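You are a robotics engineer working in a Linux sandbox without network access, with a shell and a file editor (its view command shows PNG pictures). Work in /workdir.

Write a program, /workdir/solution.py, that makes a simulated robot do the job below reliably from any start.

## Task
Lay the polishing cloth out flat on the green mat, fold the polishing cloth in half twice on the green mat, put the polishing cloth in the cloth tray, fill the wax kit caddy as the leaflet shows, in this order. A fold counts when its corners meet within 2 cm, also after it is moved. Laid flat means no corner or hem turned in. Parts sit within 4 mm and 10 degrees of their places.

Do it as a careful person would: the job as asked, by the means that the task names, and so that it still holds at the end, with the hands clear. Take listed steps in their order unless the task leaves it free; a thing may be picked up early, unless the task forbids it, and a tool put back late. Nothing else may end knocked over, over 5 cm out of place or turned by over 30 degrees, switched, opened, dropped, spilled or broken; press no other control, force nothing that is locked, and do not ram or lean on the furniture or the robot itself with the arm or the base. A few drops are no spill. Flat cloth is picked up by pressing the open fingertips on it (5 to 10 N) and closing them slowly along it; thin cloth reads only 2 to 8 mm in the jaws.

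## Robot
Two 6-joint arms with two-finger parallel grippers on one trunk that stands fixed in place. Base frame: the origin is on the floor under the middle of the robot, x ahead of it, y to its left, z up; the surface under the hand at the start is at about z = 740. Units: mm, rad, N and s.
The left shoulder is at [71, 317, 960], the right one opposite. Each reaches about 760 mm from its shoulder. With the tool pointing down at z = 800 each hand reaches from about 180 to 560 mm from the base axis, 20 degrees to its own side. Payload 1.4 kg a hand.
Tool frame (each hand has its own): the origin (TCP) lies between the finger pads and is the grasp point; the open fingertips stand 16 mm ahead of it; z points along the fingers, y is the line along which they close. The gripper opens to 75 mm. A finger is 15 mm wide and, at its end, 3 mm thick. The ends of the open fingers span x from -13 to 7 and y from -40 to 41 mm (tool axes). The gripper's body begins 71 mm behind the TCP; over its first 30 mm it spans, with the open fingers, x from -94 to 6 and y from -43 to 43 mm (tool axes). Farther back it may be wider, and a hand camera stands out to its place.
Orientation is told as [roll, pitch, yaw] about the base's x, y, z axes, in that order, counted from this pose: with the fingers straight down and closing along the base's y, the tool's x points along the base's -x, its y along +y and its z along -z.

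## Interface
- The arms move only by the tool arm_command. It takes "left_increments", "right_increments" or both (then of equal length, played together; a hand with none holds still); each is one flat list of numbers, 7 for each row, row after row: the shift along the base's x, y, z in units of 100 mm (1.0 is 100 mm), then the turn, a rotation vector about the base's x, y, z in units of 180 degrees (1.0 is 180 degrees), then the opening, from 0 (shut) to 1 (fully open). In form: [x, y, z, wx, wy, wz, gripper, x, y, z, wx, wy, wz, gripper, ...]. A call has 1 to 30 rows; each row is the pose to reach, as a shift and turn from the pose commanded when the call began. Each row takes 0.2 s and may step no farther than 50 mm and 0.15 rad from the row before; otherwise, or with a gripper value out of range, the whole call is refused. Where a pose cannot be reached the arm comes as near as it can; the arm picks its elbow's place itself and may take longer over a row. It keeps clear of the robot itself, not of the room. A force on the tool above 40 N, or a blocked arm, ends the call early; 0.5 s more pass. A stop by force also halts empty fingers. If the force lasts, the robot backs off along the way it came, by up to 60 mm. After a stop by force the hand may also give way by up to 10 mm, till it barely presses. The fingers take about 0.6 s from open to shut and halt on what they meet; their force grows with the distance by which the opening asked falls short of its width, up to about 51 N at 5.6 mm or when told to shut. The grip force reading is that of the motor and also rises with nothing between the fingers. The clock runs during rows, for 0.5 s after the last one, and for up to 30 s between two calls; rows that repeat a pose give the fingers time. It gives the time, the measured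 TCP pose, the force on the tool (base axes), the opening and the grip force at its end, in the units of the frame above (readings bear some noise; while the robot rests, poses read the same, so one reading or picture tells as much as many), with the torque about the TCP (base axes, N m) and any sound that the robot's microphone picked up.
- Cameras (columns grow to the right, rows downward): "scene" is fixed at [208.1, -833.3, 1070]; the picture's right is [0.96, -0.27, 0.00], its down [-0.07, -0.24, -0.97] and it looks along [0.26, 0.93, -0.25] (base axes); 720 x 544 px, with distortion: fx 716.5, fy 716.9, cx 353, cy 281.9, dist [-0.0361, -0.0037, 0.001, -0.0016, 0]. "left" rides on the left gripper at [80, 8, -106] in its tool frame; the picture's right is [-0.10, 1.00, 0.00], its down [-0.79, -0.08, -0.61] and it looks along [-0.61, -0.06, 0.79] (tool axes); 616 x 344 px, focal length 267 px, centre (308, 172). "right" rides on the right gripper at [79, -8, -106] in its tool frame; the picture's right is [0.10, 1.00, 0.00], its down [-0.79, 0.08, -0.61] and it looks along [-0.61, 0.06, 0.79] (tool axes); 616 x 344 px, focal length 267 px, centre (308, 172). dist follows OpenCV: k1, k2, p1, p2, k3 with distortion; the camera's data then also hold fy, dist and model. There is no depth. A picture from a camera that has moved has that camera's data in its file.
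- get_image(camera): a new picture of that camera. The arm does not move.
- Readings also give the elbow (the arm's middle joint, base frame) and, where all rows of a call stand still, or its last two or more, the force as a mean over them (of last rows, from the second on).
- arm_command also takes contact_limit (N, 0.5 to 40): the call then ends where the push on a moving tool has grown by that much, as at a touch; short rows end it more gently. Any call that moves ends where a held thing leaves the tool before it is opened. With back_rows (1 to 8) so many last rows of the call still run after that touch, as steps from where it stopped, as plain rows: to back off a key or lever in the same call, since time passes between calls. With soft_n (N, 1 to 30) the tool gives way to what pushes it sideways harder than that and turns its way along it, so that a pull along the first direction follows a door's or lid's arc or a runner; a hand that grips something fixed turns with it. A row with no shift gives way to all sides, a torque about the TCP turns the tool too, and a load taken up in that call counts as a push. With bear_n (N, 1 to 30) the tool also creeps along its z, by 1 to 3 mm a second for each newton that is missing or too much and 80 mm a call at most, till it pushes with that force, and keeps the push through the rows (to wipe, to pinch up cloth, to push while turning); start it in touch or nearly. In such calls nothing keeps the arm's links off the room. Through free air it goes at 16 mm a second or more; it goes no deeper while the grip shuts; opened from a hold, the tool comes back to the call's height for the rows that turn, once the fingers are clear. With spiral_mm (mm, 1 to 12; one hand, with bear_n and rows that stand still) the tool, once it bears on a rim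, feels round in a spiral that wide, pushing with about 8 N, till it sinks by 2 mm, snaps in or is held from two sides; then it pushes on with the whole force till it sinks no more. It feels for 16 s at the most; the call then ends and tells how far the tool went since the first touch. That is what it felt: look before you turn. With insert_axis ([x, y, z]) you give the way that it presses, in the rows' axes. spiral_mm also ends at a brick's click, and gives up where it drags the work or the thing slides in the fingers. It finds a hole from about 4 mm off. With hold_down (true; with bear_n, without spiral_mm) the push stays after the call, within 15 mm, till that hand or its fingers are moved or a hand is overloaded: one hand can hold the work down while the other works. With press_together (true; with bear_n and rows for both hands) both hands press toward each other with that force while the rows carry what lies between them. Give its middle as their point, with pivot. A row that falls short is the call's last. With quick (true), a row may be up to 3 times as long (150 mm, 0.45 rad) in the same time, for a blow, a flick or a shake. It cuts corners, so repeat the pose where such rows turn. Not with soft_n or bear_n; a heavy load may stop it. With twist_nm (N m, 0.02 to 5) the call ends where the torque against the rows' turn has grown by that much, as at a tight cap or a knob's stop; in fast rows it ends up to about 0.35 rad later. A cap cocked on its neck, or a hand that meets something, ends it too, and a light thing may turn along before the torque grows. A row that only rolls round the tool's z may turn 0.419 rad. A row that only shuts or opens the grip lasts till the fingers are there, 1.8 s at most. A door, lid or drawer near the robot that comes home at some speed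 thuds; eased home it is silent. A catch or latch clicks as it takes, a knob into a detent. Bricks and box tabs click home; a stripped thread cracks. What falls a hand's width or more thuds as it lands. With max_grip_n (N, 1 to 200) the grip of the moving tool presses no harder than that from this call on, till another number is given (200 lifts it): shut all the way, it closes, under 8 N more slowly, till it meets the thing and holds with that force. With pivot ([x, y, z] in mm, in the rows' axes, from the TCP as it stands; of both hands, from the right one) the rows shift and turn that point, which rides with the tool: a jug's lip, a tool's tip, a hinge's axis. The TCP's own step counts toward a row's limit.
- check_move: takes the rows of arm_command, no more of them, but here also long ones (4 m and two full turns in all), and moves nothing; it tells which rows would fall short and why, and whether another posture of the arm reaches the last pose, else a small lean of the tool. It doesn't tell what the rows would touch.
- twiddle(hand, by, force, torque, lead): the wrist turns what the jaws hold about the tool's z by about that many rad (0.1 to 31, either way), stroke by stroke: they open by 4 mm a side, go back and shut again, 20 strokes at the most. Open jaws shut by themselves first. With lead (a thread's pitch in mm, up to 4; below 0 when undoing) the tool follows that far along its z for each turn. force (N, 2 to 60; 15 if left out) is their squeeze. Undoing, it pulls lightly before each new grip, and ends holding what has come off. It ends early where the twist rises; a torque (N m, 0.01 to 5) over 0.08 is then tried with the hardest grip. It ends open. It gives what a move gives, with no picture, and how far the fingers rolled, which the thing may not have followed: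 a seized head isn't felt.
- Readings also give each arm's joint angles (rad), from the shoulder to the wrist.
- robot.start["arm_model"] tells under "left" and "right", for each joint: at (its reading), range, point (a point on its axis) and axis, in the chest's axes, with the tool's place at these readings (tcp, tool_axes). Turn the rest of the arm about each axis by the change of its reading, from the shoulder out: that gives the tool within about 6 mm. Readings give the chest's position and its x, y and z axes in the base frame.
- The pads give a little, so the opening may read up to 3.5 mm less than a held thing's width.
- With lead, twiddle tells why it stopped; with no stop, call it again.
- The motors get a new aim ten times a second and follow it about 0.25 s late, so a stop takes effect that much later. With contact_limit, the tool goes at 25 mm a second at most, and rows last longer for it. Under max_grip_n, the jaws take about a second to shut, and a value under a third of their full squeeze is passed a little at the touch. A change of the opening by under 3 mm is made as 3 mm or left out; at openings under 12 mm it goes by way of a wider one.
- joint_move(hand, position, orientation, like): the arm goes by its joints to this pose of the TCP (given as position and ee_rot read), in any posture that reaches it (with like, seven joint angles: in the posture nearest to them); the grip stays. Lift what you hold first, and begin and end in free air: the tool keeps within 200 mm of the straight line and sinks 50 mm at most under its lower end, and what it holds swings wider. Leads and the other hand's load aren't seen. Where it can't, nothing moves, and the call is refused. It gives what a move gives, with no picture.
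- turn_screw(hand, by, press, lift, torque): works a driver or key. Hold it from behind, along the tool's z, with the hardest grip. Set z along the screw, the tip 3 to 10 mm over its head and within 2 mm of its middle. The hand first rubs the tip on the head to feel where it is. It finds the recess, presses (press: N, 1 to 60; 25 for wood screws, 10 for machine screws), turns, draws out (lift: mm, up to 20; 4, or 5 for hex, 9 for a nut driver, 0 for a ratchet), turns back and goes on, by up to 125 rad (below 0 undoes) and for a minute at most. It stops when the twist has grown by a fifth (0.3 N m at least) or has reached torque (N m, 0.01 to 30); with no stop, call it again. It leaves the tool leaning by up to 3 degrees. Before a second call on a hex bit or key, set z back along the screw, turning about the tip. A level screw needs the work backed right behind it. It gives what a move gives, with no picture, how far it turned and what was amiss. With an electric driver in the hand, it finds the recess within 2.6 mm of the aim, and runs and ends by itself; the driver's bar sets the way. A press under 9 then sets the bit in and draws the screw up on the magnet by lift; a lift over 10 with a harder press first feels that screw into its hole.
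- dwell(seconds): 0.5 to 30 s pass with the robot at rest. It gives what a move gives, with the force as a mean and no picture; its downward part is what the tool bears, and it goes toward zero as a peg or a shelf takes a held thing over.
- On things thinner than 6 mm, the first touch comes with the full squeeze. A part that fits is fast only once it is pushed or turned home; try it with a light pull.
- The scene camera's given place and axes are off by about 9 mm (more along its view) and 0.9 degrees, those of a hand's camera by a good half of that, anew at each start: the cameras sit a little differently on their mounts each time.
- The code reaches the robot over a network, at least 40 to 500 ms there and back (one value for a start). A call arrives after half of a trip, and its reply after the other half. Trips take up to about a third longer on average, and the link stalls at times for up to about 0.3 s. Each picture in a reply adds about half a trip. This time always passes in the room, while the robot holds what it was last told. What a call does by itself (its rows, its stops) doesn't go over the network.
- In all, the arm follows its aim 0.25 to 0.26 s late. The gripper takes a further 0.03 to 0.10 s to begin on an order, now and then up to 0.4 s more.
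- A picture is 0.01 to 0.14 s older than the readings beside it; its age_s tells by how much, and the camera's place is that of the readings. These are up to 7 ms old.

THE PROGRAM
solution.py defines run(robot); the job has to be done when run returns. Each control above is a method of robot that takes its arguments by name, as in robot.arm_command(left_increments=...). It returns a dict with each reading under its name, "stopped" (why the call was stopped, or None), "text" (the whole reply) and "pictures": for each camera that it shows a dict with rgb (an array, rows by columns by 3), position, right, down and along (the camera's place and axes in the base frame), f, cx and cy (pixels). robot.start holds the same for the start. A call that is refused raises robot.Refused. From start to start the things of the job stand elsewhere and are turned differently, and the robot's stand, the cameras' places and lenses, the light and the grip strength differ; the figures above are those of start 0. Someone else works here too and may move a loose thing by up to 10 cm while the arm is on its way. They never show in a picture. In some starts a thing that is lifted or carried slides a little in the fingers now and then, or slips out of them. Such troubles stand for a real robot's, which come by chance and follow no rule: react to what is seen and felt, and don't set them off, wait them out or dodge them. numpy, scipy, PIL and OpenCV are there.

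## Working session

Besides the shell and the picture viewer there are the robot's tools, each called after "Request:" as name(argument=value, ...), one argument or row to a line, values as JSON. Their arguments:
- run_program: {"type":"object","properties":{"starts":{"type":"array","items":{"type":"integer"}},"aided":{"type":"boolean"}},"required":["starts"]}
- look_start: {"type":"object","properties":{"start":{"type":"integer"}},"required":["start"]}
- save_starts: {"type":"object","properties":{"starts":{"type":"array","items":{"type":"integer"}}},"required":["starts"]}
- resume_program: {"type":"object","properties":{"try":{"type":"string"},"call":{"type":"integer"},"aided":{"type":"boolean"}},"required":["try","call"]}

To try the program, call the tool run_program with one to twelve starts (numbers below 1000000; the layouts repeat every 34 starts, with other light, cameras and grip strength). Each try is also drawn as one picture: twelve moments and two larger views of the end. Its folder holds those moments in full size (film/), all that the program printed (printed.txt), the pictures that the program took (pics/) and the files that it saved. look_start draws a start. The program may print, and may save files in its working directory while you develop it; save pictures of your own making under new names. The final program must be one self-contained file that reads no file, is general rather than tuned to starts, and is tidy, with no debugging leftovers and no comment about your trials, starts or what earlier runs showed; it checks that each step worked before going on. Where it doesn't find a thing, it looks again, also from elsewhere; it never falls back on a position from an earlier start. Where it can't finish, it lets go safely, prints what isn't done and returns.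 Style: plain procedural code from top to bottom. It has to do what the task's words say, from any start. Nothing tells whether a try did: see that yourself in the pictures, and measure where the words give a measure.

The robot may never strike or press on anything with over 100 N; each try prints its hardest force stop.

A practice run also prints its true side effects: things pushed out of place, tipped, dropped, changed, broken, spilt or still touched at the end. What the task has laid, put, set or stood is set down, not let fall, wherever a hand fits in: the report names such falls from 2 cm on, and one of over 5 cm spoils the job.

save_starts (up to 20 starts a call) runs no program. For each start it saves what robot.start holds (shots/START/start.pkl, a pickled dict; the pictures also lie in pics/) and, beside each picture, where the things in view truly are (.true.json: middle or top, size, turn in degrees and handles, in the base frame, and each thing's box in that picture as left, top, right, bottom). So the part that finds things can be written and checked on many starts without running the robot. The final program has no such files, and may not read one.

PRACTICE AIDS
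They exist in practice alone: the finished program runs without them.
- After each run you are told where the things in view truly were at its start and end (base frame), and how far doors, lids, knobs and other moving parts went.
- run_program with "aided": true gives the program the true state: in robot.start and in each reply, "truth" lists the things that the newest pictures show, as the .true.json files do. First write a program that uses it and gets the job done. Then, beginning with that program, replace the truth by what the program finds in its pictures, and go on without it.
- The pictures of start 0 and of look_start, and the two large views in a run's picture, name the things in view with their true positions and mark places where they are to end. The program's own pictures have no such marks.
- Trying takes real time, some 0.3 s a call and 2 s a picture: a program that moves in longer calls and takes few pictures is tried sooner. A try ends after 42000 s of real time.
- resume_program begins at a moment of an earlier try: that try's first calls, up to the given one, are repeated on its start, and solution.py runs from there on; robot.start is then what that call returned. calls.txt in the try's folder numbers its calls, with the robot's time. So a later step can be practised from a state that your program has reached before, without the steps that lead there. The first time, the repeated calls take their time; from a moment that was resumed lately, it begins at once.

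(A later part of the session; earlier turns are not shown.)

```bash
cd /workdir; cat src/p8_kit.py; cat dev/e21.py
```

```text
# ---------------------------------------------------------------- filling the caddy

GRIP_POINT = np.array([-2.0, 0.0, 8.0])
HOVER, LIFT = 60.0, 54.0


def onto(first, second):
    """The least turn that takes one direction to another."""
    return spun(unit(np.cross(first, second)) * np.arccos(np.clip(first @ second, -1, 1)))


def grip_costs(name, positions, axes, moves, least):
    """What it costs to hold these poses, each drawn back along the tool, raised and opened as the moves say."""
    cost = np.zeros(len(axes))
    for back, rise, opening in moves:
        q = motor_angles("left", positions - back * axes[..., 2] + rise * UP, axes)
        spare, gap = slack(q), np.full(len(q), -99.0)
        usable = (spare > 0) & np.isfinite(cost)
        gap[usable] = clearance("left", q[usable], opening, (name,))
        cost += np.where(gap > least, (np.maximum(16 - gap, 0) / 5) ** 2 + 4 * np.maximum(3 - gap, 0) + (np.maximum(0.12 - spare, 0) / 0.1) ** 2, np.inf)
    return cost + np.nan_to_num(q[:, 4] ** 2 + 0.2 * q[:, 5] ** 2)


def loose_opening(name):
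    return max(KIT[name]["grip"][1], 24) + 9.0


def best_seat(name, foot, axis):
    """How to set a part into its hole when its foot and axis lie so in the tool's frame.

    Gives the cost, the tool's axes, and how deep the hand can take the foot between the other parts.
    """
    level = tool_turn(0.0, np.arctan2(-axis[0], -axis[2]))
    axes, options = turn(2, np.arange(0, 360, 7.5) * DEG) @ onto(level @ axis, UP) @ level, []
    for short in (0.0, 8.0, 15.0):
        cost = grip_costs(name, at_height(hole_of(name), HOLE_FLOOR) - axes @ foot, axes,
                          [(0, rise, loose_opening(name)) for rise in (short, (short + LIFT) / 2, LIFT)], -5)
        options.append((cost.min() + 0.6 * short, axes[np.argmin(cost)], HOLE_FLOOR + short))
        if cost.min() < 5:
            break
    return min(options, key=lambda option: option[0])


def best_grip(name):
    """The pose in which to take a part so that it can also be set into its hole; or None."""
    part, (height, width, _) = state["parts"][name], KIT[name]["grip"]
    options, opening = [], min(width + 22, FULL_OPENING)
    moves = (0, 0, opening), (HOVER / 2, 0, opening), (HOVER, 0, opening), (0, LIFT, width)
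    for least in (2, -10):
        for tilt in np.arange(-35, 81, 7) * DEG:
            axes = onto(UP, part["axis"]) @ tool_turn(np.arange(0, 360, 10) * DEG, tilt)
            positions = part["foot"] + height * part["axis"] - axes @ GRIP_POINT
            cost, axis = grip_costs(name, positions, axes, moves, least), tool_turn(0.0, tilt)[2]
            if np.isfinite(cost.min()):
                total = cost.min() + best_seat(name, GRIP_POINT - height * axis, axis)[0] + ((tilt - 8 * DEG) / (20 * DEG)) ** 2
                options.append((total, positions[np.argmin(cost)], axes[np.argmin(cost)]))
        total, position, axes = min(options, key=lambda option: option[0], default=(np.inf, None, None))
        log("GRIP", name, "cost %.1f" % total, None if axes is None else ("tilt", int(np.arcsin(-axes[:, 0] @ part["axis"]) / DEG), "clear", int(clearance("left", motor_angles("left", position, axes), width + 22, (name,)))))  #DEV
        if np.isfinite(total):
            return position, axes
    return None


def in_jaws(name):
    return abs(jaw_width("left") - KIT[name]["grip"][1]) < 8


def take_part(name):
    """Go over a part, look where it is now, grip it and lift it. Gives its foot and axis in the tool's frame; or None."""
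    height, width, force = KIT[name]["grip"]
    opening = min(width + 22, FULL_OPENING)
    for _ in range(3):
        grip, part = best_grip(name), state["parts"][name]
        if grip is None or not travel("left", motor_angles("left", grip[0] - HOVER * grip[1][:, 2], grip[1]), opening):
            return None
        foot, axis, match = fit_part([look("left")], name, part["foot"], part["axis"], 6 * np.eye(3)[:2], free_turns(part["axis"], 0.06))
        log("SEEN", name, "match %.2f" % match, "shift", foot - part["foot"])  #DEV
        if match < 0.45:
            return None
        note_part(name, foot, axis)
        if length(foot - part["foot"]) < 7:
            break
    axes = onto(part["axis"], axis) @ grip[1]
    position = foot + height * axis - axes @ GRIP_POINT
    slide("left", position - 25 * axes[:, 2], axes, 18)
    slide("left", position, axes, 10)
    settle(["left"])
    reached, reached_axes = tool_pose("left")
    held_foot, held_axis = (foot - reached) @ reached_axes * (1, 0, 1), axis @ reached_axes
    play({}, {"left": 0.0}, rest=5, max_grip_n=force)
    log("GRIPPED", name, "width", jaw_width("left"), "force", state["reading"]["left_grip_force"], "off", (reached - position) @ axes)  #DEV
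    state["load"]["left"] = KIT[name]["weight"], held_foot + 0.45 * height * held_axis
    if in_jaws(name) and slide("left", position + LIFT * (axis if axis[2] > 0.7 else UP), axes, 14) and in_jaws(name):
        return see_held(look("left"), name, held_foot, held_axis)
    state["load"].clear()
    play({}, {"left": opening}, rest=2)
    slide("left", goal_pose("left")[0] - HOVER * axes[:, 2] * (goal_pose("left")[0][2] < position[2] + 20))
    return None


def held_points(name, foot, axis):
    """Points on a held part, in the tool's frame."""
    rim = at_height(heading(np.arange(8) * np.pi / 4), 0) @ onto(UP, axis).T
    radius, top = max(band[0] for band in KIT[name]["bands"]), KIT[name]["grip"][0]
    return np.vstack([foot + height * axis + radius * rim for height in np.arange(0, top, 25)] + [foot])


def see_held(view, name, foot, axis):
    """How a held part lies in the tool's frame now, for it may have slid in the fingers."""
    tool = view["axes"] @ camera_pose("left", np.zeros(3), np.eye(3))[1].T
    position, ahead = view["place"] - camera_pose("left", np.zeros(3), tool)[0], np.cross((0, 1, 0), axis)
    if "pad" in name:  # The fingers squeeze a pad out of round, so the rays are stretched by as much.
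        stretch = np.eye(3) + np.clip(22 / max(view["opening"], 1) - 1, 0, 0.5) * np.outer(tool[:, 1], tool[:, 1])
        view = dict(view, place=position + stretch @ (view["place"] - position), axes=stretch @ view["axes"], shares=colour_shares(view))

    def fit(along, scale):
        seen_foot, seen_axis, match = fit_part([view], name, position + tool @ foot, tool @ axis,
                                               np.array([along * axis, 2 * scale * ahead, (0, 1, 0)]) @ tool.T,
                                               np.array([(0, 3 * scale, 0), ahead]) @ tool.T * DEG)
        log("HELD", name, "match %.2f" % match, "foot shift", (seen_foot - position) @ tool - foot, "along %.1f" % (((seen_foot - position) @ tool - foot) @ axis), "turn", np.cross(axis, seen_axis @ tool) / DEG)  #DEV
        return (seen_foot - position) @ tool, seen_axis @ tool, match

    for scale in (1, 3):
        seen = fit(3 * scale, scale)
        if seen[2] > 0.55:
            if "pad" not in name or length(seen[0] - foot) > 6:
                foot, axis, _ = seen if abs((seen[0] - foot) @ axis) > 5 else fit(0.1, scale)
            break
    note_part(name, position + tool @ foot, tool @ axis)
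    return foot, axis


def foot_place(foot):
    position, axes = tool_pose("left")
    return position + axes @ foot


def leant_rows(axes, foot, spots, leans):
    """Postures that hold a part's foot at these spots while its top leans by these level vectors."""
    turned = spun(np.cross(UP, at_height(leans, 0))) @ axes
    return motor_angles("left", spots - turned @ foot, turned)


def best_lean(name, axes, foot, axis, tried):
    """Which way, and how far, a part can lean over its hole; ways that have been tried are avoided."""
    ways, shares = combinations(np.arange(24) * 15 * DEG, np.array([1, 0.75, 0.5, 0.3]))
    leans = np.clip(3.8 / KIT[name]["hole"][2], 11 * DEG, 20 * DEG) * shares[:, None] * heading(ways)
    q = leant_rows(axes, foot, at_height(hole_of(name), CADDY_TOP - 4), np.vstack([leans, [0, 0]]))
    position, tool = true_pose("left", q)
    load = position[:, None] + held_points(name, foot, axis) @ np.swapaxes(tool, 1, 2)
    gap = np.fmin(clearance("left", q, KIT[name]["grip"][1], (name,)), room_distance(load, (name, "caddy")).min(1))
    cost = 4 * (1 - shares) + np.maximum(min(6, gap[-1]) - gap[:-1], 0) + 100 * (slack(q[:-1]) < 0.025) + 0.5 * np.abs(heading(ways) @ axes[:2, 0])
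    return leans[np.argmin(cost + sum(1.5 * np.maximum(heading(ways) @ unit(lean) + 0.3, 0) for lean in tried))]


def sink_part(name, axes, foot, lean, lowest):
    """Dip the low edge of a leaning part into its hole, slide it to the wall, set it upright and lower it.

    The arm only pushes lightly, so that the hole can guide the foot. Tells whether it has come down.
    """
    hole, way = hole_of(name), unit(lean)

    def follow(stops, counts, trim):
        """Each stop gives the foot's shift along and across the lean, its height, the share of the lean, and the push forward and down."""
        along, aside, z, share, forward, down = between(np.array(stops, float), np.interp(np.arange(sum(counts)) + 1, np.cumsum((0,) + counts), np.arange(len(stops)))).T
        q = leant_rows(axes, foot, at_height(hole + np.outer(along, way) + np.outer(aside, across(way)), z), np.outer(share, lean))
        done = not np.isnan(q).any() and play({"left": q + trim + yielding("left", q, at_height(np.outer(forward, way), -down), foot)})
        log("SINK", name, "foot", to_local("caddy", foot_place(foot)) - KIT[name]["hole"][:2], "z %.1f" % foot_place(foot)[2], "lean", lean / DEG)  #DEV
        return done

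    over = (-4.5, 0, CADDY_TOP + KIT[name]["hole"][2] * length(lean) + 6, 1, 0, 0)
    if not follow([(0, 0, HOLE_FLOOR + LIFT, 0, 0, 0), over], (5,), 0):
        return False
    trim, entered = 0.7 * (state["goal"]["left"] - read_angles("left")), (0, 0, CADDY_TOP - 7, 0, 0, 1.6)
    touch = CADDY_TOP - 1
    stops = [over, (-4.5, 0, touch, 1, 0, 0), (-4.5, 0, touch, 1, 0, 1.3), (-4.5, 3, touch, 1, 0, 1.3), (-4, -3, touch, 1, 0, 1.3),
             (-3, 0, touch, 1, 0.4, 1.3), (3, 0, touch - 2, 1, 1.1, 1.3), (2, 0, touch - 4, 0, 0.6, 1.3), entered]
    if not follow(stops, (3, 1, 1, 2, 1, 4, 5, 2), trim) or foot_place(foot)[2] > CADDY_TOP - 5:
        return False
    down = (0, 0, lowest, 0, 0, 1.5 * (lowest == HOLE_FLOOR))
    if follow([entered, down], (4,), trim) and foot_place(foot)[2] > lowest + 4:
        follow([down] + [(0, 0, lowest, share, 0, 2.0) for share in (0.3, -0.3, 0)], (2, 3, 2), trim)
    return foot_place(foot)[2] < max(CADDY_TOP - 11, lowest + 3)


def release_part(name, position, axes):
    """Stop pushing, open the fingers as far as there is room, and draw the hand up to a pose."""
    q, loose = read_angles("left"), loose_opening(name)
    opening = max([loose] + [width for width in (loose + 5, loose + 10) if clearance("left", q, width, (name,)) > 3])
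    state["load"].clear()
    play({"left": q}, {"left": [0.0, opening]}, rest=3)
    rows = line_rows("left", q, goal_pose("left")[0] + 24 * UP, goal_pose("left")[1], 12)
    play({"left": np.vstack([rows, line_rows("left", rows[-1], position, axes, 15)])})


def seat_part(name, foot, axis):
    """Carry a held part over its hole, look at both, set it in and let go; if it won't go in, it is still held.

    The camera tells least well how far ahead the foot is, so further tries search along that line.
    """
    trusted, tried = False, []
    for _ in range(10):
        cost, axes, lowest = best_seat(name, foot, axis)
        over = leant_rows(axes, foot, at_height(hole_of(name), HOLE_FLOOR + LIFT), np.zeros(2))
        if not np.isfinite(cost) or not travel("left", over, 0.0, (name,), 30, held_points(name, foot, axis)) or not in_jaws(name):
            return False
        view = look("left")
        foot, seen_axis = see_held(view, name, foot, axis)
        axes, axis = onto(axes @ seen_axis, UP) @ axes, seen_axis
        if not register_on_caddy(view) and not trusted:
            trusted = look_for_caddy(name, foot, axis)
            continue
        guess = foot + (0, -7, 7, 0, -14, 14)[len(tried) % 6] * np.cross((0, 1, 0), axis)
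        tried.append(best_lean(name, axes, guess, axis, tried))
        above = at_height(hole_of(name), HOLE_FLOOR + LIFT) - axes @ guess
        if sink_part(name, axes, guess, tried[-1], lowest):
            state["seated"].append(name)
            low = foot_place(see_held(look("left"), name, foot, axis)[0] + guess - foot)
            log("LOW", name, low[:2] - hole_of(name), low[2])  #DEV
            if low[2] < CADDY_TOP - 6 and length(low[:2] - hole_of(name)) < 14:
                release_part(name, above, axes)
                note_caddy()
                return True
            state["seated"].remove(name)
        if not in_jaws(name):
            return False
        slide("left", above, axes, 12)
    return False


def stand_aside(name, foot, axis):
    """Stand a held part on a free spot of the table and let go of it."""
    spots = table_grid((-120, 0), (241, 601), 60).reshape(-1, 2)
    spots = at_height(from_local("mat", spots), np.where(np.all(np.abs(spots) < MAT_HALF, 1), MAT_Z, TABLE_Z))
    spots = spots[room_distance(spots + 20 * UP, (name,)) > 45]
    level = tool_turn(0.0, np.arctan2(-axis[0], -axis[2]))
    for spot in sorted(spots, key=lambda spot: length(spot - foot_place(foot))):
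        axes = turn(2, np.arange(0, 360, 15) * DEG) @ onto(level @ axis, UP) @ level
        cost = grip_costs(name, spot - axes @ foot, axes, [(0, rise, loose_opening(name)) for rise in (0, 50)], 8)
        axes = axes[np.argmin(cost)]
        if np.isfinite(cost.min()) and travel("left", leant_rows(axes, foot, spot + 50 * UP, np.zeros(2)), 0.0, (name,), 30,
                                              held_points(name, foot, axis)):
            slide("left", spot - 2 * UP - axes @ foot, axes, 8)
            release_part(name, spot + 50 * UP - axes @ foot, axes)
            note_part(name, spot)
            return
    raise GiveUp("the %s could not be set down" % name)


def look_for_caddy(name, foot, axis):
    """Look at the caddy from high up, with a part in the hand, and search for it if it has been moved."""
    views, points = [], at_height(from_local("caddy", box_corners(CADDY_HALF, CADDY_TOP)[:, :2]), CADDY_TOP)
    state["floor"] = 1030.0
    for wish in ((-150, 0, 400), (-80, 120, 400), (-80, -120, 400)):
        q = viewpoint("left", points, points.mean(0) + wish, jaw_width("left"), (name,))
        if q is not None and travel("left", q, 0.0, (name,), 30, held_points(name, foot, axis)):
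            views.append(look("left"))
            see_held(views[-1], name, foot, axis)
            if register_on_caddy(views[-1]) or find_caddy(views):
                return True
    return False


def is_seated(name):
    """Whether pictures, from where the hand is and if in doubt from the sides, show a part standing on the floor of its hole."""
    views = []
    for wish in (None, (-190, 0, 280), (-60, 190, 280), (-60, -190, 280)):
        floor = at_height(hole_of(name), HOLE_FLOOR)
        state["floor"] = 930.0
        view = look("left") if wish is None else look_from("left", floor + box_corners((50, 50), 850) - TABLE_Z * UP, floor + wish, FULL_OPENING)
        if register_on_caddy(view) or wish is None or find_caddy([view]):
            floor, views = at_height(hole_of(name), HOLE_FLOOR), views[-1:] + [view]
            for shown in (views, views[1:]):
                foot, _, match = fit_part(shown, name, floor, UP, np.diag([1.5, 1.5, 6.0]))
                log("SEATED", name, "match %.2f" % match, "off", foot - floor)  #DEV
                if match > 0.45 and length(foot[:2] - floor[:2]) < 6 and abs(foot[2] - floor[2]) < 7:
                    return True
    return False


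def fill_caddy():
    """Set the parts into their holes in the leaflet's order. A part that is not where it was is searched for again."""
    park("right")
    for name in KIT:
        for _ in range(5):
            held, start = take_part(name) if name in state["parts"] else None, goal_pose("left")[0][:2]
            log("TAKEN", name, held is not None)  #DEV
            if held is not None and seat_part(name, *held):
                if is_seated(name):
                    break
                state["seated"].remove(name)
            elif held is not None and in_jaws(name):
                stand_aside(name, *see_held(look("left"), name, *held))
                continue
            log("FAILED", name, state.pop("stopped", None), jaw_width("left"))  #DEV
            state["load"].clear()
            near = (start + goal_pose("left")[0][:2]) / 2
            if survey_kit([name], False, near, np.array([150, 150]), True):
                survey_kit([name], False, from_local("mat", KIT_MIDDLE), KIT_HALF, True)
        else:
            raise GiveUp("the %s is not in the caddy" % name)
def run(robot):
    wake(robot)
    try:
        views = calibrate()
        state["fixtures"]["heap"] = (at_height(errors_of("mat"), 775), np.eye(3), np.array([110, 130, 35.0]))
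        survey_room(views)
        for name, part in state["parts"].items():
            log("FOUND", name, part["foot"][:2] - from_true(LAYOUTS[layout()][name]))
        fill_caddy()
        park("left")
    except GiveUp as e:
        log("GIVEUP", e)
        print(e)
    except Exception:
        import traceback
        log("CRASH", traceback.format_exc())
    finally:
        dump()
```

```bash
cd /workdir; for s in 68 79 87 96 97 71; do echo "=== $s"; grep -n -i -E "brush|GIVEUP|CRASH" runs/035_start$s/log.txt | cut -c1-170 | head -48; done
```

```text
=== 68
49:  47.8   144    part detailing brush [(0.87, [259.0, 249.0], 744, 1.0), (0.86, [258.0, 248.0], 744, 1.0)]
61:  47.8   144 FOUND detailing brush [2.3 0.9]
253: 201.5   658 GRIP detailing brush cost 5.8 ('tilt', 56, 'clear', 39)
256: 204.1   663 SEEN detailing brush match 0.90 shift [8.3 2.7 0. ]
257: 204.1   663 GRIP detailing brush cost 5.8 ('tilt', 56, 'clear', 37)
260: 205.6   667 SEEN detailing brush match 0.87 shift [-0.7 -1.1  0. ]
265: 211.6   678 GRIPPED detailing brush width 23.0 force 38.2 off [-0.8 -0.8 -0.6]
268: 213.0   684 HELD detailing brush match 0.89 foot shift [  8.7   1.3 -14. ] along 0.6 turn [-0.5  6.9  0.7]
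269: 213.0   684 HELD detailing brush match 0.89 foot shift [  8.3   1.2 -13.4] along 0.6 turn [-0.4  6.   0.6]
270: 213.0   684 TAKEN detailing brush True
273: 217.2   701 HELD detailing brush match 0.87 foot shift [ 1.   0.  -1.5] along -0.2 turn [ 0.1  0.7 -0.1]
274: 217.2   701 HELD detailing brush match 0.87 foot shift [ 0.4  0.2 -0.8] along -0.0 turn [-0.1  0.4  0.1]
277: 221.7   719 HELD detailing brush match 0.87 foot shift [ 1.6  0.2 -2.3] along -0.4 turn [ 0.   1.2 -0.1]
278: 221.7   719 HELD detailing brush match 0.87 foot shift [ 0.6  0.4 -1.1] along -0.0 turn [-0.1  0.7  0.2]
284: 226.4   737 HELD detailing brush match 0.88 foot shift [ 0.5 -0.2 -1.5] along 0.2 turn [ 0.1  0.4 -0.3]
285: 226.4   737 HELD detailing brush match 0.88 foot shift [ 0.  -0.  -0.1] along -0.0 turn [ 0. -0. -0.]
287: 228.4   744 SINK detailing brush foot [-1.4 -3.9] z 783.0 lean [-10.   17.3]
289: 232.9   763 SINK detailing brush foot [12.6  5.2] z 769.4 lean [-10.   17.3]
293: 235.4   776 HELD detailing brush match 0.87 foot shift [ 0.3  0.  -0.7] along 0.1 turn [-0.   0.5 -0. ]
294: 235.4   776 HELD detailing brush match 0.87 foot shift [-0.  0.  0.] along 0.0 turn [-0. -0.  0.]
296: 237.6   783 SINK detailing brush foot [3.5 5.6] z 785.4 lean [ 14.1 -14.1]
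298: 242.0   802 SINK detailing brush foot [  7.1 -12.7] z 770.5 lean [ 14.1 -14.1]
302: 244.6   814 HELD detailing brush match 0.86 foot shift [ 0.8  0.  -1. ] along -0.3 turn [ 0.1  0.3 -0.2]
303: 244.6   814 HELD detailing brush match 0.87 foot shift [-0.1  0.2  0.2] along -0.0 turn [-0.1 -0.3  0.1]
305: 246.7   821 SINK detailing brush foot [ 6.1 -5.4] z 788.6 lean [-19.3  -5.2]
307: 251.1   842 SINK detailing brush foot [-9.3  5.9] z 747.3 lean [-19.3  -5.2]
309: 252.5   848 SINK detailing brush foot [-5.1  3.1] z 747.6 lean [-19.3  -5.2]
311: 252.5   849 HELD detailing brush match 0.86 foot shift [-3.5 -3.   4.7] along 0.9 turn [ 0.8 -2.5 -1.5]
312: 252.5   849 HELD detailing brush match 0.86 foot shift [-0.7 -3.   1.2] along 0.1 turn [ 0.8 -0.1 -1.5]
313: 252.5   849 LOW detailing brush [-3.3 -3.9] 747.658405326348
317: 257.4   867 SEATED detailing brush match 0.00 off [ -1.   -0.  -21.6]
318: 257.4   867 SEATED detailing brush match 0.00 off [-0. -0. -0.]
324: 260.5   876 SEATED detailing brush match -0.49 off [ -4.3  -0.6 -60.7]
325: 260.5   876 SEATED detailing brush match -0.49 off [ -3.4  -2.  -63.8]
331: 262.5   882 SEATED detailing brush match -0.35 off [ -8.7  -1.4 -44.6]
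332: 262.5   883 SEATED detailing brush match 0.03 off [ -5.2  -3.8 -38.8]
338: 268.7   899 SEATED detailing brush match -0.01 off [ -9.8  -1.9 -36.4]
339: 268.7   899 SEATED detailing brush match -0.31 off [ -9.9   0.4 -30.5]
340: 268.7   899 FAILED detailing brush None 74.9
344: 271.5   908    part detailing brush [(0.58, [205.0, 563.0], 758, 0.16), (0.36, [234.0, 468.0], 772, 0.04), (0.0, [188.0, 511.0], 744, 1.0)]
345: 271.5   908 GRIP detailing brush cost inf None
346: 271.5   908 GRIP detailing brush cost inf None
347: 271.5   908 TAKEN detailing brush False
348: 271.5   908 FAILED detailing brush None 74.9
355: 275.8   923    part detailing brush [(0.27, [255.0, 473.0], 774, 0.02), (0.01, [262.0, 476.0], 767, -0.13), (0.01, [214.0, 568.0], 761, 0.13)]
359: 280.6   936    part detailing brush [(0.14, [232.0, 550.0], 747, 0.26), (0.14, [287.0, 480.0], 750, 0.01), (-0.02, [268.0, 575.0], 714, 0.33)]
362: 286.4   953    part detailing brush [(0.08, [304.0, 588.0], 663, 0.77), (0.0, [113.0, 592.0], 744, 1.0), (-0.05, [10.0, 660.0], 729, 0.2)]
363: 286.4   954    part detailing brush [(0.29, [176.0, 534.0], 757, 0.98), (0.25, [200.0, 526.0], 770, 0.06), (-0.05, [100.0, 530.0], 778, -0.01)]
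=== 79
49:  61.4   183    part detailing brush [(0.79, [238.0, 210.0], 744, 1.0), (0.75, [238.0, 210.0], 744, 1.0)]
61:  61.4   184 FOUND detailing brush [ 2.6 -0.7]
183: 165.7   552 GRIP detailing brush cost 1.8 ('tilt', 35, 'clear', 77)
186: 169.6   558 SEEN detailing brush match 0.88 shift [2.8 0.3 0. ]
192: 178.8   573 GRIPPED detailing brush width 22.6 force 39.7 off [-0.8  0.9  0.5]
195: 180.5   578 HELD detailing brush match 0.90 foot shift [ 1.8 -1.4 -3.2] along 1.6 turn [ 0.6  1.  -0.4]
196: 180.5   578 HELD detailing brush match 0.90 foot shift [ 4.2 -1.2 -3.2] along 0.2 turn [ 0.5  3.3 -0.3]
197: 180.5   578 TAKEN detailing brush True
200: 186.0   592 HELD detailing brush match 0.89 foot shift [ 5.3 -0.6 -4.7] along 0.4 turn [ 0.2  2.9 -0.1]
201: 186.0   592 HELD detailing brush match 0.89 foot shift [ 5.1 -0.8 -4.2] along 0.1 turn [ 0.4  2.9 -0.3]
204: 190.3   605 HELD detailing brush match 0.88 foot shift [ 4.  0. -4.] along 0.4 turn [0.  2.2 0. ]
205: 190.3   605 HELD detailing brush match 0.88 foot shift [ 3.2 -0.1 -2.9] along 0.1 turn [ 0.1  1.8 -0.1]
211: 194.9   616 HELD detailing brush match 0.89 foot shift [ 1.6  0.2 -1.7] along 0.2 turn [-0.1  0.8  0.1]
212: 194.9   616 HELD detailing brush match 0.89 foot shift [ 3.2  0.4 -2.8] along -0.0 turn [-0.2  2.   0.2]
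214: 197.9   622 SINK detailing brush foot [-5.4 -0.8] z 781.9 lean [-10.   17.3]
216: 202.6   642 SINK detailing brush foot [  5.9 -12.4] z 771.5 lean [-10.   17.3]
220: 205.8   659 HELD detailing brush match 0.88 foot shift [-1.4 -0.1  0.9] along 0.3 turn [ 0.1 -0.7 -0.1]
221: 205.8   659 HELD detailing brush match 0.89 foot shift [-1.1 -0.1  1.1] along 0.0 turn [ 0.1 -0.7 -0.1]
223: 208.8   668 SINK detailing brush foot [ 7.  -0.3] z 773.1 lean [ -0. -20.]
225: 213.5   690 SINK detailing brush foot [-4.2 -1.6] z 770.9 lean [ -0. -20.]
229: 216.4   705 HELD detailing brush match 0.89 foot shift [ 3.1  0.8 -2.8] along -0.0 turn [-0.4  2.   0.4]
230: 216.4   705 HELD detailing brush match 0.89 foot shift [ 2.6  0.7 -2.4] along -0.0 turn [-0.3  1.6  0.3]
232: 219.4   714 SINK detailing brush foot [2.9 4.1] z 783.5 lean [19.3  5.2]
234: 224.2   736 SINK detailing brush foot [ -1.9 -16.1] z 771.6 lean [19.3  5.2]
238: 227.3   752 HELD detailing brush match 0.88 foot shift [-3.9 -0.5  3.2] along 0.4 turn [ 0.2 -2.3 -0.2]
239: 227.3   752 HELD detailing brush match 0.88 foot shift [-4.5 -0.7  4.2] along 0.1 turn [ 0.3 -2.5 -0.3]
241: 230.4   762 SINK detailing brush foot [-6.  -1.9] z 777.0 lean [-19.3   5.2]
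243: 235.2   783 SINK detailing brush foot [-0.2  7.4] z 758.8 lean [-19.3   5.2]
245: 236.9   790 SINK detailing brush foot [-0.4  4.2] z 749.8 lean [-19.3   5.2]
247: 236.9   794 HELD detailing brush match 0.87 foot shift [-2.3 -0.2  0.3] along 1.4 turn [ 0.1 -2.  -0.1]
248: 236.9   794 HELD detailing brush match 0.85 foot shift [ 6.7  1.1 -6.2] along 0.2 turn [-0.5  4.   0.5]
249: 236.9   794 LOW detailing brush [-11.7  -6.3] 750.0846147263712
253: 242.7   815 SEATED detailing brush match -0.03 off [ -2.3  -0.7 -26.4]
254: 242.7   815 SEATED detailing brush match 0.00 off [-0. -0. -0.]
260: 245.5   824 SEATED detailing brush match -0.30 off [ -5.7   0.8 -50.9]
261: 245.5   824 SEATED detailing brush match -0.27 off [ -3.8   0.9 -54. ]
267: 250.0   837 SEATED detailing brush match -0.18 off [ -9.2  -1.8 -36.5]
268: 250.0   837 SEATED detailing brush match 0.03 off [ -9.1  -3.6 -32.9]
272: 256.7   855 FAILED detailing brush None 74.4
278: 263.1   875    part detailing brush [(0.65, [96.0, 498.0], 765, 0.92), (0.43, [84.0, 516.0], 772, 0.85), (0.33, [77.0, 507.0], 744, 1.0)]
279: 263.1   876 GRIP detailing brush cost 0.5 ('tilt', 21, 'clear', 56)
282: 269.2   892 SEEN detailing brush match 0.73 shift [0.9 0.8 7.2]
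283: 269.2   893 GRIP detailing brush cost 0.5 ('tilt', 20, 'clear', 66)
286: 272.5   903 SEEN detailing brush match 0.75 shift [1.  2.2 3.3]
291: 280.7   922 GRIPPED detailing brush width 0.0 force 0.3 off [-0.9  0.7 -0.1]
294: 284.1   931 TAKEN detailing brush False
295: 284.1   931 FAILED detailing brush None 45.5
303: 295.0   965    part detailing brush [(0.05, [82.0, 496.0], 744, 1.0), (-0.05, [153.0, 400.0], 803, 0.58), (-0.05, [135.0, 465.0], 777, 0.81)]
=== 87
49:  50.1   155    part detailing brush [(0.8, [221.0, 244.0], 744, 1.0)]
61:  50.1   156 FOUND detailing brush [1.1 0.5]
233: 192.4   649 GRIP detailing brush cost 2.9 ('tilt', 42, 'clear', 77)
236: 195.2   658 SEEN detailing brush match 0.88 shift [2.8 2.5 0. ]
242: 202.8   679 GRIPPED detailing brush width 22.6 force 38.5 off [1.8 0.6 2.4]
245: 204.3   689 HELD detailing brush match 0.90 foot shift [-0.4  0.3 -2.2] along 1.9 turn [-0.2 -0.1  0.1]
246: 204.3   689 HELD detailing brush match 0.90 foot shift [ 2.9  0.3 -2.8] along 0.2 turn [-0.2  3.5  0.2]
247: 204.3   689 TAKEN detailing brush True
250: 207.1   701 HELD detailing brush match 0.90 foot shift [ 0.4  0.5 -1. ] along 0.4 turn [-0.3 -0.2  0.3]
251: 207.1   701 HELD detailing brush match 0.90 foot shift [ 0.8  0.7 -0.8] along 0.0 turn [-0.4  0.5  0.5]
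254: 211.4   719 HELD detailing brush match 0.90 foot shift [ 1.9  0.6 -1.6] along -0.2 turn [-0.2  1.1  0.1]
255: 211.4   719 HELD detailing brush match 0.90 foot shift [ 1.2  0.5 -1.2] along -0.0 turn [-0.1  0.4  0.1]
261: 215.6   739 HELD detailing brush match 0.90 foot shift [ 0.  -0.2  0.1] along -0.1 turn [ 0.1  0.  -0.1]
262: 215.6   739 HELD detailing brush match 0.90 foot shift [-0.1 -0.1  0.1] along 0.0 turn [ 0.  -0.1 -0. ]
264: 217.9   747 SINK detailing brush foot [3.8 3.8] z 781.3 lean [-10.   17.3]
266: 222.4   769 SINK detailing brush foot [ 5.5 -4.1] z 751.9 lean [-10.   17.3]
268: 224.0   776 SINK detailing brush foot [ 2.  -1.7] z 748.5 lean [-10.   17.3]
270: 224.0   778 HELD detailing brush match 0.89 foot shift [ 3.  -0.5 -4.8] along 1.2 turn [ 0.5  2.  -0.5]
271: 224.0   778 HELD detailing brush match 0.89 foot shift [ 4.5  0.  -4.8] along 0.1 turn [-0.   2.7 -0. ]
272: 224.0   778 LOW detailing brush [-8.5 -3.3] 748.7123945404884
276: 229.0   799 SEATED detailing brush match -0.02 off [ -1.8  -0.6 -22. ]
277: 229.0   799 SEATED detailing brush match 0.00 off [-0. -0. -0.]
283: 231.4   807 SEATED detailing brush match 0.07 off [ -4.4  -3.2 -46.8]
284: 231.4   807 SEATED detailing brush match 0.08 off [  0.9  -2.8 -52.8]
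290: 236.1   820 SEATED detailing brush match -0.07 off [ -9.6  -3.7 -38.4]
291: 236.1   820 SEATED detailing brush match -0.17 off [ -8.8  -1.1 -30.5]
297: 242.1   837 SEATED detailing brush match -0.18 off [-9.1 -0.5 -3.3]
298: 242.1   837 SEATED detailing brush match 0.05 off [-5.6  2.2 -4.8]
299: 242.1   837 FAILED detailing brush None 74.5
308: 249.5   861    part detailing brush [(0.72, [118.0, 404.0], 767, 0.9), (-0.05, [294.0, 526.0], 795, -0.16), (-0.05, [195.0, 277.0], 783, -0.05)]
309: 249.5   862 GRIP detailing brush cost 1.0 ('tilt', 28, 'clear', 68)
312: 256.6   881 SEEN detailing brush match 0.61 shift [ 0.7 -5.2  8.2]
313: 256.6   882 GRIP detailing brush cost 1.0 ('tilt', 27, 'clear', 52)
316: 259.7   891 SEEN detailing brush match 0.62 shift [-9.1 -2.9 -1.5]
317: 259.7   892 GRIP detailing brush cost 1.0 ('tilt', 27, 'clear', 52)
320: 262.4   900 SEEN detailing brush match 0.66 shift [-1.1 -0.9  7.5]
324: 268.4   915 GRIPPED detailing brush width 0.0 force 0.8 off [-0.4  1.2 -0.3]
327: 271.2   922 TAKEN detailing brush False
328: 271.2   922 FAILED detailing brush None 45.6
335: 276.6   940    part detailing brush [(-0.05, [174.0, 380.0], 755, 1.0), (-0.05, [149.0, 399.0], 772, 0.85), (-0.05, [142.0, 402.0], 767, 0.9)]
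339: 279.6   949    part detailing brush [(-0.05, [203.0, 377.0], 764, 0.92), (-0.05, [161.0, 390.0], 765, 0.91), (-0.05, [291.0, 560.0], 795, -0.16)]
343: 282.8   959    part detailing brush [(0.23, [116.0, 401.0], 765, 0.91), (-0.05, [264.0, 573.0], 812, -0.31), (-0.05, [165.0, 239.0], 798, -0.19)]
344: 282.8   960    part detailing brush [(0.73, [117.0, 398.0], 761, 0.95), (0.4, [106.0, 477.0], 790, -0.12), (0.35, [134.0, 468.0], 747, 0.26)]
345: 282.8   961 GRIP detailing brush cost 1.0 ('tilt', 28, 'clear', 66)
348: 288.9   977 SEEN detailing brush match 0.56 shift [ 2.5  0.9 11.1]
349: 288.9   978 GRIP detailing brush cost 1.0 ('tilt', 27, 'clear', 59)
352: 291.6   986 SEEN detailing brush match 0.64 shift [-14.4  -4.3  -0.6]
353: 291.6   987 GRIP detailing brush cost 1.0 ('tilt', 28, 'clear', 56)
=== 96
48:  48.0   139    part detailing brush [(0.77, [309.0, 201.0], 744, 1.0), (0.75, [303.0, 201.0], 744, 1.0)]
60:  48.0   140 FOUND detailing brush [ 7.  -1.2]
205: 164.4   555 GRIP detailing brush cost 8.6 ('tilt', 62, 'clear', 34)
208: 167.5   564 SEEN detailing brush match 0.85 shift [-1.5 -0.7  0. ]
214: 175.2   584 GRIPPED detailing brush width 23.7 force 36.2 off [1.7 1.2 0.7]
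217: 176.8   589 HELD detailing brush match 0.87 foot shift [-0.2 -0.3 -2.7] along 1.4 turn [-0.1  1.4  0.3]
218: 176.8   589 HELD detailing brush match 0.86 foot shift [ 3.   0.3 -6.4] along 0.3 turn [-0.3  4.   0.7]
219: 176.8   589 TAKEN detailing brush True
222: 179.8   597 HELD detailing brush match 0.86 foot shift [-2.  -0.4  1.5] along 1.2 turn [ 0.1 -0.7 -0.3]
223: 179.8   597 HELD detailing brush match 0.84 foot shift [ 0.9  0.2 -2.2] along 0.0 turn [-0.   1.   0.1]
226: 184.9   609 HELD detailing brush match 0.85 foot shift [-1.9 -0.5  2.2] along 0.9 turn [ 0.1 -1.2 -0.1]
227: 184.9   609 HELD detailing brush match 0.85 foot shift [ 0.1 -0.  -0.3] along 0.0 turn [-0.   0.   0.1]
233: 190.1   620 HELD detailing brush match 0.86 foot shift [-3.1 -0.6  4.1] along 1.3 turn [ 0.1 -1.9 -0.3]
234: 190.1   620 HELD detailing brush match 0.84 foot shift [ 0.  -0.1 -0.1] along -0.0 turn [ 0.   0.2 -0. ]
236: 192.6   625 SINK detailing brush foot [-5.6  2.2] z 781.7 lean [ -5.2 -19.3]
238: 197.1   635 SINK detailing brush foot [0.9 5. ] z 770.7 lean [ -5.2 -19.3]
242: 199.8   643 HELD detailing brush match 0.86 foot shift [-3.  -0.5  3.8] along 1.3 turn [ 0.2 -2.  -0.3]
243: 199.8   643 HELD detailing brush match 0.85 foot shift [ 0.3  0.3 -0.7] along 0.0 turn [-0.1  1.1  0.1]
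245: 202.2   647 SINK detailing brush foot [ 3.2 -2.2] z 780.9 lean [10.  17.3]
247: 206.7   658 SINK detailing brush foot [-4.6 11.8] z 771.0 lean [10.  17.3]
251: 209.4   667 HELD detailing brush match 0.86 foot shift [-2.2 -0.4  2.3] along 1.2 turn [ 0.1 -1.1 -0.2]
252: 209.4   667 HELD detailing brush match 0.85 foot shift [-0.4 -0.2  1. ] along 0.0 turn [ 0.1 -0.3 -0.1]
254: 211.9   671 SINK detailing brush foot [-4.3 -1.5] z 781.7 lean [ 14.1 -14.1]
256: 216.4   682 SINK detailing brush foot [-3.9  0.1] z 754.4 lean [ 14.1 -14.1]
258: 217.9   688 SINK detailing brush foot [-2.  1.] z 749.3 lean [ 14.1 -14.1]
260: 217.9   690 HELD detailing brush match 0.86 foot shift [-2.4 -0.4  2.6] along 1.3 turn [ 0.1 -1.7 -0.2]
261: 217.9   690 HELD detailing brush match 0.85 foot shift [ 0.1  0.  -0.2] along 0.0 turn [ 0.   0.1 -0. ]
262: 217.9   690 LOW detailing brush [0.7 2.1] 749.3216125159491
266: 223.1   710 SEATED detailing brush match -0.01 off [ -0.2   0.3 -11.9]
267: 223.1   710 SEATED detailing brush match 0.00 off [-0. -0. -0.]
273: 227.1   722 SEATED detailing brush match -0.03 off [ -4.9   8.6 -32.9]
274: 227.1   722 SEATED detailing brush match -0.05 off [ -4.7  12.3 -26.4]
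280: 230.1   730 SEATED detailing brush match -0.08 off [ -6.7   8.6 -34.5]
281: 230.1   730 SEATED detailing brush match -0.05 off [ -4.6  -0.3 -43.8]
287: 235.7   746 SEATED detailing brush match -0.11 off [-8.9  6.6 -2.1]
288: 235.7   746 SEATED detailing brush match 0.36 off [-9.   5.5  2. ]
289: 235.7   746 FAILED detailing brush None 75.0
293: 242.9   765    part detailing brush [(0.7, [136.0, 321.0], 763, 0.93), (0.58, [119.0, 351.0], 776, 0.82), (0.45, [160.0, 264.0], 779, -0.02)]
294: 242.9   766 GRIP detailing brush cost 0.4 ('tilt', 21, 'clear', 23)
297: 249.7   784 SEEN detailing brush match 0.69 shift [-0.5  0.9 10.7]
298: 249.7   785 GRIP detailing brush cost 0.5 ('tilt', 20, 'clear', 31)
301: 252.6   794 SEEN detailing brush match 0.70 shift [-3.8  1.9  5.5]
306: 259.7   810 GRIPPED detailing brush width 0.0 force 27.7 off [-0.6  0.1  0.2]
309: 262.8   818 TAKEN detailing brush False
310: 262.8   818 FAILED detailing brush None 46.4
316: 270.2   840    part detailing brush [(0.65, [139.0, 323.0], 762, 0.94), (-0.05, [163.0, 257.0], 767, 0.89), (-0.05, [206.0, 363.0], 760, 0.15)]
317: 270.2   841 GRIP detailing brush cost 0.4 ('tilt', 21, 'clear', 28)
320: 275.6   855 SEEN detailing brush match 0.49 shift [ 1.5  2.9 13.8]
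=== 97
47:  41.6   130    part detailing brush [(0.71, [233.0, 205.0], 744, 1.0), (0.68, [233.0, 205.0], 744, 1.0)]
59:  41.6   131 FOUND detailing brush [ 4.3 -0.9]
177: 121.9   430 GRIP detailing brush cost 6.4 ('tilt', 56, 'clear', 49)
180: 124.7   439 SEEN detailing brush match 0.87 shift [ 1.2 -1.7  0. ]
185: 130.9   457 GRIPPED detailing brush width 22.8 force 34.6 off [-1.2 -0.  -0.6]
188: 132.3   464 HELD detailing brush match 0.88 foot shift [ 2.1 -1.  -8.1] along 2.8 turn [0.  2.9 0. ]
189: 132.3   465 HELD detailing brush match 0.88 foot shift [ 2.4 -0.9 -3.6] along 0.0 turn [-0.1  1.5  0.2]
190: 132.3   465 TAKEN detailing brush True
193: 137.7   486 HELD detailing brush match 0.88 foot shift [-1.8  0.1 -2.3] along 2.7 turn [-0.   0.6  0. ]
194: 137.7   486 HELD detailing brush match 0.87 foot shift [ 3.5  0.6 -6.4] along 0.5 turn [-0.2  4.9  0.3]
197: 141.4   501 HELD detailing brush match 0.87 foot shift [ 0.5  0.6 -3.6] along 1.2 turn [-0.1  1.2  0.3]
198: 141.4   501 HELD detailing brush match 0.87 foot shift [ 1.7  0.5 -3.4] along 0.0 turn [-0.1  1.4  0.1]
204: 145.3   517 HELD detailing brush match 0.88 foot shift [-2.7 -0.4  1. ] along 1.9 turn [ 0.1 -1.6 -0.2]
205: 145.3   517 HELD detailing brush match 0.86 foot shift [-0.   0.1 -0.1] along 0.1 turn [-0.  -0.2  0. ]
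207: 147.4   523 SINK detailing brush foot [-6.9 -2. ] z 782.3 lean [-5.2 19.3]
209: 151.9   535 SINK detailing brush foot [-3.5  7.6] z 747.9 lean [-5.2 19.3]
211: 153.3   539 SINK detailing brush foot [0.3 3.3] z 747.0 lean [-5.2 19.3]
213: 153.3   540 HELD detailing brush match 0.87 foot shift [-1.8 -1.   0. ] along 1.6 turn [ 0.2 -0.6 -0.4]
214: 153.3   540 HELD detailing brush match 0.86 foot shift [ 0.9 -0.6 -1.8] along 0.0 turn [ 0.1  0.9 -0.2]
215: 153.3   540 LOW detailing brush [-4.7  0.5] 747.0716505870745
219: 158.2   551 SEATED detailing brush match 0.00 off [ -0.4  -0.3 -11.4]
220: 158.2   551 SEATED detailing brush match 0.00 off [-0. -0. -0.]
229: 167.5   567 SEATED detailing brush match -0.06 off [ -8.8  -4.5 -37.4]
230: 167.5   567 SEATED detailing brush match -0.03 off [-10.7  -4.  -34.8]
234: 173.7   578 FAILED detailing brush None 74.8
241: 178.0   587    part detailing brush [(-0.05, [168.0, 541.0], 760, 0.95), (-0.05, [169.0, 539.0], 761, 0.95), (-0.05, [170.0, 543.0], 762, 0.94)]
245: 180.1   591    part detailing brush [(-0.05, [168.0, 541.0], 760, 0.95), (-0.05, [169.0, 540.0], 761, 0.95), (-0.05, [170.0, 543.0], 762, 0.94)]
248: 185.4   602    part detailing brush [(0.75, [160.0, 542.0], 769, 0.88), (0.32, [185.0, 452.0], 744, 0.29), (0.32, [173.0, 555.0], 765, 0.1)]
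249: 185.4   603 GRIP detailing brush cost 3.0 ('tilt', 41, 'clear', 15)
252: 190.0   611 SEEN detailing brush match 0.33 shift [11.1 -2.5  4.3]
253: 190.0   611 TAKEN detailing brush False
254: 190.0   611 FAILED detailing brush None 47.6
261: 199.7   635    part detailing brush [(-0.05, [277.0, 555.0], 782, 0.77), (-0.05, [276.0, 571.0], 782, 0.77), (-0.05, [203.0, 592.0], 773, 0.85)]
265: 206.9   657    part detailing brush [(0.52, [162.0, 535.0], 769, 0.88), (0.05, [156.0, 527.0], 764, 0.92), (-0.05, [356.0, 580.0], 858, 0.1)]
266: 206.9   659 GRIP detailing brush cost 2.9 ('tilt', 41, 'clear', 25)
269: 213.9   677 SEEN detailing brush match 0.38 shift [12.7  8.7  5.8]
270: 213.9   677 TAKEN detailing brush False
271: 213.9   677 FAILED detailing brush None 46.6
278: 222.8   705    part detailing brush [(-0.05, [289.0, 562.0], 785, 0.74), (-0.05, [280.0, 573.0], 784, 0.75), (-0.05, [211.0, 588.0], 776, 0.82)]
282: 230.4   728    part detailing brush [(0.79, [164.0, 545.0], 764, 0.93), (0.0, [96.0, 453.0], 770, 1.0), (-0.05, [352.0, 552.0], 822, 0.42)]
283: 230.4   728 GRIP detailing brush cost 2.9 ('tilt', 42, 'clear', 18)
286: 236.3   744 SEEN detailing brush match 0.30 shift [-3.4 -6.  -2.5]
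287: 236.3   744 TAKEN detailing brush False
288: 236.3   744 FAILED detailing brush None 47.6
295: 244.8   771    part detailing brush [(0.77, [160.0, 542.0], 769, 0.88), (-0.05, [353.0, 576.0], 859, 0.1), (-0.05, [321.0, 633.0], 820, 0.43)]
296: 244.8   773 GRIP detailing brush cost 2.9 ('tilt', 41, 'clear', 18)
299: 251.6   791 SEEN detailing brush match 0.41 shift [-0.5 -2.   0.2]
300: 251.6   791 TAKEN detailing brush False
=== 71
48:  61.5   173    part detailing brush [(0.8, [175.0, 263.0], 744, 1.0)]
60:  61.5   174 FOUND detailing brush [3.6 1. ]
205: 205.0   646 GRIP detailing brush cost 2.1 ('tilt', 35, 'clear', 77)
208: 208.8   653 SEEN detailing brush match 0.89 shift [4.4 2.5 0. ]
214: 218.9   669 GRIPPED detailing brush width 23.1 force 33.6 off [ 0.9 -1.   1.4]
217: 220.8   676 HELD detailing brush match 0.90 foot shift [-2.2  0.6 -5. ] along 5.3 turn [-0.1 -0.5  0. ]
218: 220.8   676 TAKEN detailing brush True
221: 225.9   691 HELD detailing brush match 0.90 foot shift [ 0.5 -0.1 -0.6] along 0.2 turn [ 0.1  0.3 -0.1]
222: 225.9   691 HELD detailing brush match 0.90 foot shift [ 0.7 -0.  -0.5] along 0.0 turn [ 0.1  0.5 -0.1]
225: 230.7   708 HELD detailing brush match 0.90 foot shift [ 1.   0.2 -0.6] along -0.1 turn [-0.1  0.1  0.1]
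226: 230.7   708 HELD detailing brush match 0.90 foot shift [ 0.8  0.2 -0.6] along -0.0 turn [-0.1  0.1  0.1]
232: 235.8   727 HELD detailing brush match 0.89 foot shift [ 0.5 -0.1 -0.4] along -0.0 turn [ 0.1  0.3 -0. ]
233: 235.8   727 HELD detailing brush match 0.89 foot shift [ 0.8 -0.1 -0.5] along -0.1 turn [ 0.1  0.5 -0. ]
235: 239.0   736 SINK detailing brush foot [3.5 2.8] z 771.9 lean [ 10.  -17.3]
237: 243.8   756 SINK detailing brush foot [-1.6  2.8] z 763.9 lean [ 10.  -17.3]
239: 245.6   763 SINK detailing brush foot [-1.3  3.1] z 751.1 lean [ 10.  -17.3]
241: 245.6   766 HELD detailing brush match 0.89 foot shift [ 3.6  0.6 -2.6] along 0.0 turn [-0.5  2.   0.4]
242: 245.6   766 HELD detailing brush match 0.89 foot shift [ 3.6  0.7 -2.6] along 0.1 turn [-0.5  2.   0.4]
243: 245.6   766 LOW detailing brush [-7.1 -3.2] 751.1932641530028
247: 251.8   789 SEATED detailing brush match 0.74 off [-1.4  1.2  2.4]
```

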